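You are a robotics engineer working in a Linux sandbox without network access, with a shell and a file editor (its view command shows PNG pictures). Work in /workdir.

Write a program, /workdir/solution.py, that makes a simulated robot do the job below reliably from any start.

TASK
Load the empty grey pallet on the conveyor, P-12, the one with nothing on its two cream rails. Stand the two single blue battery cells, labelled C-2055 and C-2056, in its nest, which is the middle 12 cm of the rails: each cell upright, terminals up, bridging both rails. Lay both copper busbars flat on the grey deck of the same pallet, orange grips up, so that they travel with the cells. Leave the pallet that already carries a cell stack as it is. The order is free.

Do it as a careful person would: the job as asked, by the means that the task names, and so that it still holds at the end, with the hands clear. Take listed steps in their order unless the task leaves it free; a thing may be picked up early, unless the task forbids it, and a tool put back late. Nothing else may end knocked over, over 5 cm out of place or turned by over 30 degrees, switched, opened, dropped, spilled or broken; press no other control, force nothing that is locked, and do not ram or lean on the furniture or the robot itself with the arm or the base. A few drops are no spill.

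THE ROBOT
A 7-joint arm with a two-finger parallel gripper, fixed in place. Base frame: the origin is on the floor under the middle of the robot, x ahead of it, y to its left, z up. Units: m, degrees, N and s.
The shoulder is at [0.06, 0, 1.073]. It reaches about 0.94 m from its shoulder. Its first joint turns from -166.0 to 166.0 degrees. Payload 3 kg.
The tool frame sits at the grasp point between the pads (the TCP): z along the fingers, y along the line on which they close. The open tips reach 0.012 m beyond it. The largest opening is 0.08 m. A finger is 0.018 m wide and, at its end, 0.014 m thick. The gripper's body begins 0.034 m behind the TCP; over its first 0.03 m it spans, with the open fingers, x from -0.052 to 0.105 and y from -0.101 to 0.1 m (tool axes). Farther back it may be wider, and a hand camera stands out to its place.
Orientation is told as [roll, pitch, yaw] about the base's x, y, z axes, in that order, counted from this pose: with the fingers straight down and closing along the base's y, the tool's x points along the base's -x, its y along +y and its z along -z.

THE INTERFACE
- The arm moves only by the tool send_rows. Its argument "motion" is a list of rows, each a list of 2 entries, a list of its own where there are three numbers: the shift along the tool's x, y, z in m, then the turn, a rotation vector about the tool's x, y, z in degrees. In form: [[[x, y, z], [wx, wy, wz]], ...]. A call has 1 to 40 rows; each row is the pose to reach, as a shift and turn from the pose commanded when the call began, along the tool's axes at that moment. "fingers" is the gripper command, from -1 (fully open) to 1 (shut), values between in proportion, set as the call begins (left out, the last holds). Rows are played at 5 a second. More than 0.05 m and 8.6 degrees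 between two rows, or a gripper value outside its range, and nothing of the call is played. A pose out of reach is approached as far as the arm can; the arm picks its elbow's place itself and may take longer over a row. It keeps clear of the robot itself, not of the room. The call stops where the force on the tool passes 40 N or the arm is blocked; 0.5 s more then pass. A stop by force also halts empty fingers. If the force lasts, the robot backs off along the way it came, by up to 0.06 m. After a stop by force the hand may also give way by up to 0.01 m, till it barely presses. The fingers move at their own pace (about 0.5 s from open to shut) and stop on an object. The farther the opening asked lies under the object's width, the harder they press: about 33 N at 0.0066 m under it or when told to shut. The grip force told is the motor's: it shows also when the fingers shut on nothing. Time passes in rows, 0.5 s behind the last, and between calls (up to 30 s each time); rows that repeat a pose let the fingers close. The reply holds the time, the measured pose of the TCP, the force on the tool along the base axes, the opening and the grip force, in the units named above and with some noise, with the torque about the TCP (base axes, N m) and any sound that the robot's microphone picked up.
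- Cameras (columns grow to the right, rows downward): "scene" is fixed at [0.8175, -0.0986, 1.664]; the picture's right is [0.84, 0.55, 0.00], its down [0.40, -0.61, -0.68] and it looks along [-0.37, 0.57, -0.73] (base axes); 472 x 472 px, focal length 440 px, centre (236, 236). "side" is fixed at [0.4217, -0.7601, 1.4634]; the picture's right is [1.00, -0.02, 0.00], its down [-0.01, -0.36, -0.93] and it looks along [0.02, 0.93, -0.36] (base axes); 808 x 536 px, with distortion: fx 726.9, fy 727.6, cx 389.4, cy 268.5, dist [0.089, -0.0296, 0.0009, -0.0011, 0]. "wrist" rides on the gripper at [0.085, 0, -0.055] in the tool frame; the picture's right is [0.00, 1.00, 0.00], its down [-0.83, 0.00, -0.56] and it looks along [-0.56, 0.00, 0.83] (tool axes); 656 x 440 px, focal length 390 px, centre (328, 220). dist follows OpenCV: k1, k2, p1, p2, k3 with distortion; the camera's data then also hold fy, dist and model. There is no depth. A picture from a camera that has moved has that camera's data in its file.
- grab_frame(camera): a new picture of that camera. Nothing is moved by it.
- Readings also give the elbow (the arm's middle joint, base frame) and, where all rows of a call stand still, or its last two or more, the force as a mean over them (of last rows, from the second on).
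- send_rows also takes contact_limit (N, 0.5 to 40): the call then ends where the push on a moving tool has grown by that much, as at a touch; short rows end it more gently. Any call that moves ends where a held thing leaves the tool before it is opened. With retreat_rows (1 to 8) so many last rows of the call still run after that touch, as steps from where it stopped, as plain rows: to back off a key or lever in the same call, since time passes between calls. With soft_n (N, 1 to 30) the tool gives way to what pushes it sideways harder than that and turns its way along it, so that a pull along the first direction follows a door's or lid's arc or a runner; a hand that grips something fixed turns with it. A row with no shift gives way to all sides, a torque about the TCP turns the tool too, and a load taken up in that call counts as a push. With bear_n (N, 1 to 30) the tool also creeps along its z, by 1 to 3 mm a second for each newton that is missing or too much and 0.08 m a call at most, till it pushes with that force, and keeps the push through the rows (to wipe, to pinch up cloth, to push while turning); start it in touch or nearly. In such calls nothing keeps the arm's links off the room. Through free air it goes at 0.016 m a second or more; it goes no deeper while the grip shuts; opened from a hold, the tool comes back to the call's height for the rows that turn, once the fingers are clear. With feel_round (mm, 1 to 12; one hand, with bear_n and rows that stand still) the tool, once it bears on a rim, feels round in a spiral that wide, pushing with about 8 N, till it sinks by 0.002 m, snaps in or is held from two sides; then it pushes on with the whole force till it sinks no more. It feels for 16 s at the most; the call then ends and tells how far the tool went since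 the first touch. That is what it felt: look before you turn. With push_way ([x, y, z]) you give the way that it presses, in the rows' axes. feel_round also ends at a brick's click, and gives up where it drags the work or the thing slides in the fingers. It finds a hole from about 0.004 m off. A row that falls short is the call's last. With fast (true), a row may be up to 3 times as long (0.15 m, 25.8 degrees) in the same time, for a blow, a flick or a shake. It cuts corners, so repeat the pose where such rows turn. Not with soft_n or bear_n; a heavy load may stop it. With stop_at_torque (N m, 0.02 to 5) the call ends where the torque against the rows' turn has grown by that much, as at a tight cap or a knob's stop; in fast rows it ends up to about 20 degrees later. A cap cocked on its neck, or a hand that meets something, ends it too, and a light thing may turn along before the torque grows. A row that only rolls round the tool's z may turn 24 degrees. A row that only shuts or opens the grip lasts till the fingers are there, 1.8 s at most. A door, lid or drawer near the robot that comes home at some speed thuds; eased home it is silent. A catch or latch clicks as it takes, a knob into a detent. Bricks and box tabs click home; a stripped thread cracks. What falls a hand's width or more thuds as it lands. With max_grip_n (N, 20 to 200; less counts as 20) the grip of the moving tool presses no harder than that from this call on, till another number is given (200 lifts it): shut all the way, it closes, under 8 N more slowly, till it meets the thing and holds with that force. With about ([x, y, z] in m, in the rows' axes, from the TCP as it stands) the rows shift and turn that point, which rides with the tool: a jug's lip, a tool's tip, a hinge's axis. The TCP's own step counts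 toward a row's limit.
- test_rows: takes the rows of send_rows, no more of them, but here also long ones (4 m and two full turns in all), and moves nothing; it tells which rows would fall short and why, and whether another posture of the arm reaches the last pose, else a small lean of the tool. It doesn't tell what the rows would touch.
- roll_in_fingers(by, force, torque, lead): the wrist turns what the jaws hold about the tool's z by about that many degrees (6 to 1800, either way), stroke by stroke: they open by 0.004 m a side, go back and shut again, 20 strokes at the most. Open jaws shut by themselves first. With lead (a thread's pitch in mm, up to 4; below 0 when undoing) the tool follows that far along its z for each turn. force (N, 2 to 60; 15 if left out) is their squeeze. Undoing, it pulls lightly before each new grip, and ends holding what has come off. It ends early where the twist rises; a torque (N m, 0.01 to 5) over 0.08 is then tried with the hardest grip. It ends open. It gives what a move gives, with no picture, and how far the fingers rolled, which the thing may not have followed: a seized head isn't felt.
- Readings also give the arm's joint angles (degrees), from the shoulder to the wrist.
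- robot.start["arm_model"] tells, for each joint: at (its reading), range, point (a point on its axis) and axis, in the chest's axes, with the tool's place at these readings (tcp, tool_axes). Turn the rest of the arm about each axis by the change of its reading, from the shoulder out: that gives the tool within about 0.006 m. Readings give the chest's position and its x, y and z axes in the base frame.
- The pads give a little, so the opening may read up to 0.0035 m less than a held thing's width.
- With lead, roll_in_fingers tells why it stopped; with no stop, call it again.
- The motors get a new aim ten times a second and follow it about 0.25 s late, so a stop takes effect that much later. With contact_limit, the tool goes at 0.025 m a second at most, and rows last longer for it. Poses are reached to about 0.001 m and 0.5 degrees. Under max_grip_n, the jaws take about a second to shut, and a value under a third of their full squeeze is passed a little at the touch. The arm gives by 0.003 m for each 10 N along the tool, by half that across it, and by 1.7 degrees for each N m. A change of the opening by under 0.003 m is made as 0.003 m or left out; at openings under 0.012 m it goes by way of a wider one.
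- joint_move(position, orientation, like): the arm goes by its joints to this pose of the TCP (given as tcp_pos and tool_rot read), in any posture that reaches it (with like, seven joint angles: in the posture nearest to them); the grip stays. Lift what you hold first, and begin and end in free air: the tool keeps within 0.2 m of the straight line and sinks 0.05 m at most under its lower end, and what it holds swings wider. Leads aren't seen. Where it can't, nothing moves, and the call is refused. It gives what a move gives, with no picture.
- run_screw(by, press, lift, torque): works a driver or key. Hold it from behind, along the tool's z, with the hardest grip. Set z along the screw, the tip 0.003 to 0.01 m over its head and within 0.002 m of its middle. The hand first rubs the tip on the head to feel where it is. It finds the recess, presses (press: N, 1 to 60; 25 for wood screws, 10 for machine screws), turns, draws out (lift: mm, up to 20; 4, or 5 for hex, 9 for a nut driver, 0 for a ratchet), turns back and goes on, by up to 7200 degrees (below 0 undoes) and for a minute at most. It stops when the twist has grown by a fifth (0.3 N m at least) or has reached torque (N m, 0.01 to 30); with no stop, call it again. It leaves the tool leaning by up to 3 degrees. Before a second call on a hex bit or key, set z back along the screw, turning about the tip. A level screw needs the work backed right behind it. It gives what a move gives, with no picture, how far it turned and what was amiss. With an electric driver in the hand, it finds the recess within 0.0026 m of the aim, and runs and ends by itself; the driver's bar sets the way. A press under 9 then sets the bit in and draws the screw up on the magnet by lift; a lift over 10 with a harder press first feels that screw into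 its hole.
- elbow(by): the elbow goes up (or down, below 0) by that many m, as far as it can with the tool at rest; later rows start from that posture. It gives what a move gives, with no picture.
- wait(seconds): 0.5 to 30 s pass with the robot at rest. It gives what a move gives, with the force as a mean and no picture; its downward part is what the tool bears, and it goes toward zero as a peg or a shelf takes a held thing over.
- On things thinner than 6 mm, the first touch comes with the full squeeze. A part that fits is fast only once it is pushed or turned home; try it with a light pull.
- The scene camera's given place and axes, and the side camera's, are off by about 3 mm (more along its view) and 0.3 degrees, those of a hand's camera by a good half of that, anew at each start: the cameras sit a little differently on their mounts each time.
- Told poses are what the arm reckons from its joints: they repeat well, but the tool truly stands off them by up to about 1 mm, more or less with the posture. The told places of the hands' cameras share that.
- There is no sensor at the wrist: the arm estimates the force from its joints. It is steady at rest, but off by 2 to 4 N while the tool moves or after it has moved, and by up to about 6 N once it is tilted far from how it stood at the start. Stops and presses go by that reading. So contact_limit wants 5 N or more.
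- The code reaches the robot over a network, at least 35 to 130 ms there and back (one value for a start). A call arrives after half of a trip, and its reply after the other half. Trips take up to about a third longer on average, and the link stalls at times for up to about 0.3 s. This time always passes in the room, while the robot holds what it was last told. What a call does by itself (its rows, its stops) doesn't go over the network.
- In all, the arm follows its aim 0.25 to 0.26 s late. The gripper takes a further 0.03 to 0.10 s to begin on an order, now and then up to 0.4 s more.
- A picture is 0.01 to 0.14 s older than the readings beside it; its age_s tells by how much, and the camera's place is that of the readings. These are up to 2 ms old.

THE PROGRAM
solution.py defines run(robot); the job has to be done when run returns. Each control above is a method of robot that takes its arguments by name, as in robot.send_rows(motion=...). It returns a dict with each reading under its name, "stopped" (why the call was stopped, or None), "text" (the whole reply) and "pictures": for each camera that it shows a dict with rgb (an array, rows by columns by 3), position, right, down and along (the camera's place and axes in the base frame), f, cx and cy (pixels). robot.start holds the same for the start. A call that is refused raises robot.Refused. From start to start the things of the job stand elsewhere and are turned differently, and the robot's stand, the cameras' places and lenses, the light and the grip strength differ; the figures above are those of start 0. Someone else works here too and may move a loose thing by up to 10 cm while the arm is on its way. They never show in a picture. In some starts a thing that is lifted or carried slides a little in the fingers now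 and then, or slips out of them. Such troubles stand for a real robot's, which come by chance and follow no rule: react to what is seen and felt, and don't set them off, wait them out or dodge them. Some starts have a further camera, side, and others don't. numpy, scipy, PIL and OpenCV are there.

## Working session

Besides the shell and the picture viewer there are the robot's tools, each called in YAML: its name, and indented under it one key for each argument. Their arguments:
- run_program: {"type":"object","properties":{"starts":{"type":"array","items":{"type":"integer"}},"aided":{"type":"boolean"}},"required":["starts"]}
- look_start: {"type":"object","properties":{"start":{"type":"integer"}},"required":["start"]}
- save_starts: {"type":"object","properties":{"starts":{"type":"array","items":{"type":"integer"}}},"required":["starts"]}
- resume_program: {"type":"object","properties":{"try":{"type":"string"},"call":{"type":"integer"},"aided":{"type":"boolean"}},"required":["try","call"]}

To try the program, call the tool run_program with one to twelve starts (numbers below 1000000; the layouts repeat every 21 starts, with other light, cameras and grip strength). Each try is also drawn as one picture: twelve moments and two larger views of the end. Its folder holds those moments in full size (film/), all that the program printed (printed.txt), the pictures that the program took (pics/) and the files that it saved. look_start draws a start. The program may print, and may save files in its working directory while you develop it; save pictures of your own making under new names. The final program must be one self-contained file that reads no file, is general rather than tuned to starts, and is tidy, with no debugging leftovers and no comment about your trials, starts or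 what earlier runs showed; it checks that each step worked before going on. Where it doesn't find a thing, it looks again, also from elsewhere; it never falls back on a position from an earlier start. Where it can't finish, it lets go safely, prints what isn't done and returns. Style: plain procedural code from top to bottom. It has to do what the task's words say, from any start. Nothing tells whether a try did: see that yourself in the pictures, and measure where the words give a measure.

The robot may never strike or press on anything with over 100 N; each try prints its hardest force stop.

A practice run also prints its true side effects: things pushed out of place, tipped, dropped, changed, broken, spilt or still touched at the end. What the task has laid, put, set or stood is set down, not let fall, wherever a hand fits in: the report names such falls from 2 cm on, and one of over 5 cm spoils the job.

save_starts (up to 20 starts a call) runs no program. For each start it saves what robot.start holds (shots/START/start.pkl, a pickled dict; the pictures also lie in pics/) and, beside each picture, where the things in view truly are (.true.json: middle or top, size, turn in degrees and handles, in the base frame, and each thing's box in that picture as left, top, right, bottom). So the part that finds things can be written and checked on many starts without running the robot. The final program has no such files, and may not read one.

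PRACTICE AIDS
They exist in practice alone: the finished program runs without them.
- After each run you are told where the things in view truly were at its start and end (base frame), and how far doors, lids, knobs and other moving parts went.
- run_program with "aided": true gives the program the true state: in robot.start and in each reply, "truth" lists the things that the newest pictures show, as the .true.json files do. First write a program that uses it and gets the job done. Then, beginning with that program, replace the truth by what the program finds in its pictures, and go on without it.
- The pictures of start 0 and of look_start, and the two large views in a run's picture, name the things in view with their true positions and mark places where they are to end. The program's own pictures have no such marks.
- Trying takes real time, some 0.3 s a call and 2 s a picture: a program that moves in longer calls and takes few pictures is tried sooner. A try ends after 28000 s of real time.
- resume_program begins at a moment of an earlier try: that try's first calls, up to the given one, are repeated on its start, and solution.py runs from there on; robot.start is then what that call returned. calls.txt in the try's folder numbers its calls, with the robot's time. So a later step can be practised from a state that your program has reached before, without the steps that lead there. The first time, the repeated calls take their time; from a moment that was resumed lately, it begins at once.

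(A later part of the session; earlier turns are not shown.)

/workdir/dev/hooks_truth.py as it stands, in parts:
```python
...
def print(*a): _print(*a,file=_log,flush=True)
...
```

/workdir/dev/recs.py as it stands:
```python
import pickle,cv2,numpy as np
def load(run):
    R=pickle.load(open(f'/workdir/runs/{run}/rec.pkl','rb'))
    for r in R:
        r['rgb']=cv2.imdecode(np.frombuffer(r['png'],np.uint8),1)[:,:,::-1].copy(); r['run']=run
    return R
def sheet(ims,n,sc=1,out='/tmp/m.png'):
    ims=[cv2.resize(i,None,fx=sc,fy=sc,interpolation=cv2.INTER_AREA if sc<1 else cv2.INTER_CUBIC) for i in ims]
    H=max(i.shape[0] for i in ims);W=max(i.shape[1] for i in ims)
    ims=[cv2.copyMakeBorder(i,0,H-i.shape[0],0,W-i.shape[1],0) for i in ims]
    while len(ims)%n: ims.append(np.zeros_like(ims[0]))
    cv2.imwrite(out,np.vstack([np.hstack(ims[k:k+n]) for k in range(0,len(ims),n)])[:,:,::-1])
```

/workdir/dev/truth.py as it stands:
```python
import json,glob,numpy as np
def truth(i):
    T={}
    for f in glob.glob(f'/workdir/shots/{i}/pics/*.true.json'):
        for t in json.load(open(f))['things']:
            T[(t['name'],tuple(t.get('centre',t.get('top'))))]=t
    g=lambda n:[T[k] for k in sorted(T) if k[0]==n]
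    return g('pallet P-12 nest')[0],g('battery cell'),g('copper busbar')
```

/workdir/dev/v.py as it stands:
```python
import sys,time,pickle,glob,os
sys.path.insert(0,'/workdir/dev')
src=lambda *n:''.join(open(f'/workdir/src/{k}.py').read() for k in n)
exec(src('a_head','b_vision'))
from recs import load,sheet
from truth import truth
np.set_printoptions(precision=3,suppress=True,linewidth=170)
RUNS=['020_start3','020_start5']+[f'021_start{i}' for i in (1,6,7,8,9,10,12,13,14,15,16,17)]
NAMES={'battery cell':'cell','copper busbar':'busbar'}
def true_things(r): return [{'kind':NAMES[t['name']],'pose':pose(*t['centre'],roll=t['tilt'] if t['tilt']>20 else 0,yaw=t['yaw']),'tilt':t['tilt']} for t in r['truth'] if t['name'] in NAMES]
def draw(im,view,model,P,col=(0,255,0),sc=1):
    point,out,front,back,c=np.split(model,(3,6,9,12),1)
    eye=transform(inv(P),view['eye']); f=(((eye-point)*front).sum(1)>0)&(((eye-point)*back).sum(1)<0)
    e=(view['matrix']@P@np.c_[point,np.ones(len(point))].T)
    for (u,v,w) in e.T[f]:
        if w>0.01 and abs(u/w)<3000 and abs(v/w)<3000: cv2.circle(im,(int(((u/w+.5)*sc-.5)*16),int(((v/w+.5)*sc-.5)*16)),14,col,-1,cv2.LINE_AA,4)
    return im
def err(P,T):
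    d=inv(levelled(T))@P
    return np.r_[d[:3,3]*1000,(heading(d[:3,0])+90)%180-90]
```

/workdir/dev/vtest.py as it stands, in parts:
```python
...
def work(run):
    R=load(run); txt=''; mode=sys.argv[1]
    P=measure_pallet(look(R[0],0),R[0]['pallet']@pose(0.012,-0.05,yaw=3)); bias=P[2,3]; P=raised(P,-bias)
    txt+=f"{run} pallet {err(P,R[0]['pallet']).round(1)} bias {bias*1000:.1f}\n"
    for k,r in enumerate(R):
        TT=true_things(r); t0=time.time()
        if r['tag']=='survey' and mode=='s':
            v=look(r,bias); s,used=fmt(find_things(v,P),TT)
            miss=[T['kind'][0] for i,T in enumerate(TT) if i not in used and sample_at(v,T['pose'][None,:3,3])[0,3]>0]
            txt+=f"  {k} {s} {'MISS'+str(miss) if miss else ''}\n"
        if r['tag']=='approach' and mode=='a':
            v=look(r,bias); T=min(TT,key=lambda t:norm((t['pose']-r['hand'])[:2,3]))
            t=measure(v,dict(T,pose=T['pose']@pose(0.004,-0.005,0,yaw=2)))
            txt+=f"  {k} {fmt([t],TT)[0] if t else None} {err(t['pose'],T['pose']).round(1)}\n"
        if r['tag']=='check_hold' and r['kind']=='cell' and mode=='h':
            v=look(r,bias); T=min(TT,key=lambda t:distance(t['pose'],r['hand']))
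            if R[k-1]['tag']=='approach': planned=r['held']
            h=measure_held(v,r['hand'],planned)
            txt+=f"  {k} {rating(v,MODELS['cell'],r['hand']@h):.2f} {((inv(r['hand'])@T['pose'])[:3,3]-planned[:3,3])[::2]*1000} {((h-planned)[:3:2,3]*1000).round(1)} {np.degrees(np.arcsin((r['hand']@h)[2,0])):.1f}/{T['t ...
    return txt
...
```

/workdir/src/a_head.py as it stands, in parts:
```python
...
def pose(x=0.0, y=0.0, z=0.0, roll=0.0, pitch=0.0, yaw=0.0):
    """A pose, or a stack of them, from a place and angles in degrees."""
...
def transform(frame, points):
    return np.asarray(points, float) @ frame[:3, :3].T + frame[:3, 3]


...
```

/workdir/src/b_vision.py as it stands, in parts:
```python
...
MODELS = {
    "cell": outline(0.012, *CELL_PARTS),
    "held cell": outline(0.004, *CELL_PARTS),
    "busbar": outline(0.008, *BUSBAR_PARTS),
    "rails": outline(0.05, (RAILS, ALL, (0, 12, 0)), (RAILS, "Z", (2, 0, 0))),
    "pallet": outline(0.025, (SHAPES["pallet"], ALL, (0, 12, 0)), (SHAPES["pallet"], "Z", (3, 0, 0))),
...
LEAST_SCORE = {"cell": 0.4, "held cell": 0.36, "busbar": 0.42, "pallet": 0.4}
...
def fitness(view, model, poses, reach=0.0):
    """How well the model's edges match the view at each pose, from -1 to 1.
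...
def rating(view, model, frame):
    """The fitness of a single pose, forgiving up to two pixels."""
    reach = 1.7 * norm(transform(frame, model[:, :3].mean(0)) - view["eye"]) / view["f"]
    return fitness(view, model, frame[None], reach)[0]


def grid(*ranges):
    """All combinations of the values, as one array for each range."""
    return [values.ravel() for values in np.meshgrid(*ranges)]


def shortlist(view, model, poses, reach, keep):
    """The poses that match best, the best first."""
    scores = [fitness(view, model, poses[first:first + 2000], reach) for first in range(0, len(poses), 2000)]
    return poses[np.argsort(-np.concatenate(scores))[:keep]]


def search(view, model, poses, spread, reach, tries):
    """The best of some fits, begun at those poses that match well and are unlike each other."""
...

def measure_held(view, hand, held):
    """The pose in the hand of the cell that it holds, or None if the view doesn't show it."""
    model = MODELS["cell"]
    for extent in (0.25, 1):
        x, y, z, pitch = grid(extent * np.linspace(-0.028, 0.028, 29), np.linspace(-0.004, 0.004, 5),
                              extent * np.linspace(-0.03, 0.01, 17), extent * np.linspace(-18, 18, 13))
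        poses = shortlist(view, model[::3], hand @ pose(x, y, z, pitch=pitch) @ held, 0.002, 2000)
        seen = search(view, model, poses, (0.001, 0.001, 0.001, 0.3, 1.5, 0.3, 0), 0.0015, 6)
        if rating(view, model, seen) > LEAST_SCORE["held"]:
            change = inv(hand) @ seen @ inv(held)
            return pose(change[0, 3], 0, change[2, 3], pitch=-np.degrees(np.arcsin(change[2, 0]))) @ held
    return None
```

```bash
cd /workdir && python - <<'EOF'
s=open('src/b_vision.py').read()
a=s.index('def measure_held')
s=s[:a]+'''def measure_held(view, hand, held):
    """The pose in the hand of the cell that it holds; as believed before if the view leaves doubt."""
    model = MODELS["held cell"]
    x, y, z, pitch = grid(np.arange(-0.012, 0.0121, 0.0015), np.arange(-0.004, 0.0041, 0.002),
                          np.arange(-0.03, 0.005, 0.002), (-3, 0, 3))
    poses = shortlist(view, model[::5], hand @ pose(x, y, z, pitch=pitch) @ held, 0.0015, 1000)
    seen = search(view, model, poses, (0.001, 0.001, 0.001, 1.5, 1, 0.3, 0), 0.0012, 6)
    if rating(view, model, seen) < LEAST_SCORE["held cell"]:
        return held
    change = inv(hand) @ seen @ inv(held)
    return pose(change[0, 3], 0, change[2, 3], pitch=-np.degrees(np.arcsin(change[2, 0]))) @ held
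'''
s=s.replace('''    """The fitness of a single pose, forgiving up to two pixels."""
    reach = 1.7 * norm(transform(frame, model[:, :3].mean(0)) - view["eye"]) / view["f"]
    return fitness(view, model, frame[None], reach)[0]''','''    """The fitness of a single pose, forgiving up to two pixels."""
    reach = 1.7 * norm(transform(frame, model[:, :3].mean(0)) - view["eye"]) / view["f"]
    return fitness(view, model, frame[None], max(reach, 0.0006))[0]''')
open('src/b_vision.py','w').write(s)
s=open('dev/vtest.py').read()
s=s.replace("rating(v,MODELS['cell'],r['hand']@h)","rating(v,MODELS['held cell'],r['hand']@h)")
open('dev/vtest.py','w').write(s)
EOF
OMP_NUM_THREADS=1 python dev/vtest.py h | awk '{printf "%s%s", $0, (/pallet/ || ++n%2==0)?"\n":" |"}' | cut -c1-170
```

```text
020_start3 pallet [0.2 0.4 0.  0. ] bias -1.1
  4 0.21 [1.607 0.294] [3.2 1.9] 0.4/1 0.8 |  5 0.06 [1.617 0.919] [1.  1.2] 4.5/1 0.7
  6 0.46 [0.864 0.906] [3.1 0.9] 0.8/1 0.7 |  11 0.48 [-0.114 -1.095] [1.5 0. ] -0.0/0 0.7
  12 0.53 [-0.115 -0.388] [1.5 0.1] -0.2/0 0.7 |  13 0.40 [ 0.234 -0.942] [1.4 0.5] -0.2/0 0.7
020_start5 pallet [ 1.7  0.7  0.  -0.2] bias 3.8
  4 0.08 [ 0.842 -2.4  ] [0. 0.] 0.2/0 0.8 |  5 0.15 [ 0.953 -2.801] [ 1.  -3.6] 0.4/1 0.7
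  6 0.28 [ 0.581 -2.601] [ 3.  -3.1] -0.3/0 0.7 |  11 0.17 [0.035 1.101] [0.  0.6] -0.3/0 0.7
  12 0.18 [ 0.245 -0.017] [-0.3  0.5] -0.2/0 0.7 |  13 0.16 [0.072 0.496] [2.2 0.8] 0.1/0 0.6
021_start1 pallet [ 1.7  1.9  0.  -0.2] bias 0.9
  3 0.14 [0.019 0.099] [ 0.8 -0.9] 0.6/1 0.7 |  4 0.17 [-0.695 -0.351] [ 0.9 -0.8] 0.8/1 0.6
  5 0.17 [ 0.016 -0.903] [ 1.6 -0.8] 1.1/1 0.6 |  9 0.16 [-0.19  -0.488] [ 0.7 -1.6] -0.6/1 0.6
  10 0.14 [-0.82  -0.747] [ 0.7 -1.8] -0.8/1 0.6 |  11 0.14 [-0.927 -0.94 ] [ 0.6 -0.6] -1.7/1 0.6
021_start6 pallet [-0.6  0.2  0.   0.3] bias -1.4
  3 0.58 [0.028 0.398] [ 0.6 -0.2] -1.4/1 0.6 |  4 0.49 [ 0.722 -0.25 ] [ 0.6 -0.2] -1.3/1 0.6
  5 0.56 [-0.067 -0.396] [ 1.  -0.6] -1.2/1 0.6 |  9 0.39 [-0.004  0.501] [-0.3 -0.3] 0.7/0 0.6
  10 0.51 [-0.147  0.01 ] [-0.2 -0.4] 0.5/0 0.6 |  11 0.46 [-0.058 -0.096] [ 0.7 -0.3] -0.3/1 0.6
021_start7 pallet [-2.3 -1.7  0.  -0.1] bias 2.6
  3 0.13 [0.567 0.628] [-0.8  0.1] -0.1/0 0.6 |  7 0.14 [ 0.069 -0.213] [-1.  -1.5] -1.0/0 0.5
  8 0.13 [0.275 0.264] [-1.   0.4] -0.1/0 0.6 |  9 0.19 [-0.287  0.038] [-2.1 -0.2] 0.0/0 0.6
  13 0.15 [ 0.307 -0.222] [-1.4 -0.1] -0.4/0 0.6 |  14 0.11 [ 0.652 -0.345] [-0.5  0.8] 0.7/0 0.6
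  15 0.12 [ 1.622 -0.113] [ 0. -0.] 0.1/0 0.6 |021_start8 pallet [ 1.1 -0.6  0.  -0. ] bias -0.6
  3 0.38 [ 0.185 -0.516] [ 2.4 -0.4] -1.2/1 0.6
  4 0.32 [-0.155 -0.591] [ 2.1 -0.3] -1.3/1 0.5 |  5 0.57 [-0.625  0.14 ] [ 2.  -0.2] -1.3/2 0.6
  9 0.58 [-0.659 -0.154] [ 1.7 -1. ] -1.1/1 0.6 |  13 0.53 [-0.231 -0.185] [ 1.7 -1.1] -1.1/1 0.6
  14 0.49 [ 0.537 -0.136] [ 2.1 -0.7] -1.1/1 0.6 |  15 0.54 [-0.062 -0.698] [ 2.4 -0.9] -0.1/0 0.7
021_start9 pallet [ 0.  -1.1  0.   0.1] bias -0.2
  3 0.43 [ 0.429 -0.031] [-0.7 -0.5] -0.3/1 0.6 |  4 0.46 [ 0.331 -0.424] [-0.8 -0.8] -0.1/1 0.6
  5 0.26 [-0.229 -0.685] [0.8 0.2] -1.2/1 0.7 |  9 0.47 [0.258 0.784] [ 0.6 -0.1] 0.6/0 0.6
  10 0.40 [-0.08   0.405] [0.3 0.3] 0.5/0 0.8 |  11 0.41 [0.44  0.269] [0.7 0.2] -0.2/0 0.7
021_start10 pallet [-1.4 -0.1  0.  -0.1] bias -1.9
  3 0.21 [-0.336  0.224] [ 0.4 -0.7] -0.1/0 0.6 |  4 0.17 [ 0.16  -0.412] [ 0.5 -0.6] -0.1/0 0.6
  5 0.53 [-0.317 -0.479] [-0.7 -0.2] 0.3/0 0.7 |  9 0.37 [-0.637  0.235] [-0.8 -0.3] -0.6/3 0.6
  10 0.26 [-0.347  0.326] [-0.8 -0.7] -0.6/1 0.6 |  11 0.47 [-0.37  -0.073] [-0.9 -0.4] 0.1/0 0.6
021_start12 pallet [-1.9  0.4  0.  -0. ] bias 3.7
  3 0.30 [-0.077 -0.396] [-1.4 -1. ] 0.6/1 0.7 |  4 0.38 [ 0.525 -1.338] [-1.8 -1.3] 0.2/1 0.6
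  5 0.28 [-0.119 -0.294] [-1.2 -1. ] 0.7/1 0.7 |  9 0.32 [ 0.227 -0.216] [-0.4 -1.1] -1.3/1 0.6
  10 0.39 [ 0.181 -0.312] [-0.6 -0.9] -1.1/1 0.7 |  11 0.35 [ 0.483 -0.136] [-0.4 -0.8] -0.5/1 0.6
021_start13 pallet [1.1 1.7 0.  0.1] bias 2.2
  3 0.40 [-1.105 -0.229] [-0.1 -0.3] 0.8/1 0.7 |  4 0.50 [-0.48   0.131] [-0.  -0.1] 0.7/1 0.7
  5 0.52 [-0.786 -0.645] [0.9 0.4] 1.8/1 0.7 |  9 0.32 [-0.591  0.242] [0.6 0.9] 0.2/0 0.8
  10 0.34 [-0.146  0.511] [0.8 0.6] 0.2/0 0.7 |  11 0.45 [0.061 0.899] [0.7 1. ] -0.0/0 0.7
021_start14 pallet [-3.   0.4  0.  -0.1] bias 1.6
  3 0.19 [0.63  0.417] [-2.   0.1] -1.1/1 0.6 |  4 0.22 [0.905 0.076] [-1.8  0.3] -1.0/1 0.6
  5 0.15 [ 0.983 -0.645] [-1.7  0.3] -0.9/1 0.6 |  12 0.43 [ 0.762 -0.741] [-2.5 -0.1] -0.5/5 0.7
  13 0.50 [ 0.476 -0.377] [-2.5 -0.5] -0.6/5 0.7 |  14 0.17 [0.863 0.238] [-1.4 -0.1] 0.4/0 0.6
021_start15 pallet [-2.9 -0.3  0.   0.1] bias -0.2
  3 0.45 [-0.13  -0.092] [-1.5 -0.7] -0.5/1 0.6 |  7 0.52 [-0.192 -0.086] [-1.9 -0.7] 0.4/1 0.6
  8 0.48 [ 0.065 -0.406] [-1.7 -0.5] 0.4/1 0.7 |  9 0.48 [-0.195 -0.288] [-1.9 -0.3] 0.2/0 0.6
021_start16 pallet [-0.2 -1.5  0.   0.2] bias -0.3
  3 0.32 [-0.57  -0.261] [-1.  -0.9] 0.7/1 0.7 |  4 0.23 [-0.586 -0.06 ] [-1.1 -0.6] 0.9/1 0.6
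  5 0.22 [-1.054  0.173] [-0.2  0.1] 1.5/1 0.7 |  9 0.40 [-0.654  0.447] [1.  0.1] 0.4/2 0.8
  10 0.41 [ 0.087 -0.106] [1.4 0.1] 0.5/1 0.6 |  11 0.26 [-0.032 -0.097] [-0.1  0.2] 0.8/1 0.6
021_start17 pallet [ 1.1 -0.8  0.   0.2] bias 1.1
  3 0.56 [ 0.7   -0.098] [ 2.2 -0.6] -1.0/1 0.7 |  4 0.59 [ 0.626 -0.792] [ 1.9 -0.6] -1.1/1 0.6
  5 0.54 [1.286 0.229] [ 2.2 -0.6] -1.0/1 0.6 |  9 0.23 [0.203 0.754] [1.3 0.2] 0.1/1 0.6
  10 0.16 [ 0.292 -0.457] [ 1.4 -0.4] 0.2/5 0.6 |  11 0.49 [ 0.067 -0.816] [ 1.2 -0.6] 0.1/1 0.6
```

```bash
cd /workdir && grep -H -E "no longer|met some|not in the|slid|left the" runs/02[01]_*/log.txt | cut -c1-190; cat > /tmp/mv.py <<'EOF'
exec(open('/workdir/dev/v.py').read())
for run in RUNS:
    R=load(run); P=R[0]['pallet']
    seen={}
    for k,r in enumerate(R):
        if r['tag'] in('survey','approach'):
            L=sorted((t['kind'][0],*((inv(P)@t['pose'])[:2,3]*1000).round().astype(int).tolist(),t['tilt']) for t in true_things(r))
            L=[l for l in L if l[2]<-300]
            new=[l for l in L if not any(l[0]==s[0] and np.hypot(l[1]-s[1],l[2]-s[2])<6 for s in seen)]
            if new and k>1: print(run,k,r['tag'],'new',new,'of',list(seen))
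            for l in new: seen[l]=1
EOF
python /tmp/mv.py
```

```text
runs/021_start10/log.txt:   follow False [ -0.7  -0.5 -92. ] stopped in row 5: the held thing left the tool; the commande [ -88. -641.  940.] [-0.7, -1.6, -0.4] {}
runs/021_start10/log.txt:the busbar is not in the fingers
runs/021_start12/log.txt:the busbar is not in the fingers
runs/021_start13/log.txt:   follow False [  7.9  -4.9 -61.4] stopped in row 6: the held thing left the tool; the commande [ -14. -627.  972.] [-0.3, 0.6, 0.2] {}
runs/021_start13/log.txt:the busbar is not in the fingers
runs/021_start14/log.txt:the hand met something on its way down to the cell
runs/021_start15/log.txt:   follow False [-0.1  0.8  0.9] stopped in row 9: the held thing left the tool; the commande [  39. -627. 1056.] [0.5, 0.0, -1.0] {}
runs/021_start15/log.txt:the cell is not in the fingers
runs/021_start15/log.txt:   follow False [ 199.4 -110.8   38.8] stopped in row 5: the held thing left the tool; the commande [  39. -711.  936.] [0.4, 0.9, -1.4] {}
runs/021_start15/log.txt:the busbar is not in the fingers
runs/021_start7/log.txt:   follow False [  0.3  -0.2 -58.4] stopped in row 5: the held thing left the tool; the commande [  12. -485.  996.] [0.0, 0.3, -1.2] {}
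runs/021_start7/log.txt:the cell is not in the fingers
runs/021_start7/log.txt:the busbar is not in the fingers
runs/021_start8/log.txt:   follow False [  0.3   0.  -51.2] stopped in row 6: the held thing left the tool; the commande [ -39. -433. 1004.] [0.1, 0.2, 0.4] {}
runs/021_start8/log.txt:the cell is not in the fingers
021_start1 24 survey new [('b', -25, -490, 0)] of [('b', -75, -625, 2), ('b', 15, -724, 0), ('c', 15, -524, 1), ('c', 19, -455, 1)]
021_start6 24 survey new [('b', -25, -490, 0)] of [('b', -53, -732, 1), ('b', 39, -642, 0), ('c', -34, -447, 1), ('c', -26, -526, 0)]
021_start7 25 survey new [('b', -24, -686, 0)] of [('b', -95, -633, 2), ('b', 64, -710, 2), ('c', -7, -570, 0), ('c', 13, -485, 0)]
021_start9 24 survey new [('b', -25, -490, 0)] of [('b', -35, -728, 1), ('b', 42, -733, 1), ('c', -5, -565, 0), ('c', 27, -474, 1)]
021_start12 15 survey new [('b', 31, -621, 0)] of [('b', -49, -661, 0), ('b', 58, -709, 2), ('c', -49, -477, 1), ('c', 11, -556, 1)]
021_start12 27 survey new [('b', -25, -490, 0)] of [('b', -49, -661, 0), ('b', 58, -709, 2), ('c', -49, -477, 1), ('c', 11, -556, 1), ('b', 31, -621, 0)]
021_start13 22 survey new [('b', -8, -625, 90)] of [('b', -74, -718, 2), ('b', -4, -632, 0), ('c', -20, -480, 0), ('c', 43, -537, 1)]
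021_start15 4 survey new [('b', -104, -702, 3), ('c', -101, -654, 78)] of [('b', -88, -696, 4), ('b', 47, -733, 1), ('c', 25, -450, 1), ('c', 39, -627, 1)]
021_start15 21 survey new [('b', -24, -491, 0)] of [('b', -88, -696, 4), ('b', 47, -733, 1), ('c', 25, -450, 1), ('c', 39, -627, 1), ('b', -104, -702, 3), ('c', -101, -654, 78)]
021_start16 24 survey new [('b', -25, -491, 0)] of [('b', -62, -710, 1), ('b', 84, -727, 0), ('c', 29, -591, 1), ('c', 73, -482, 3)]
```

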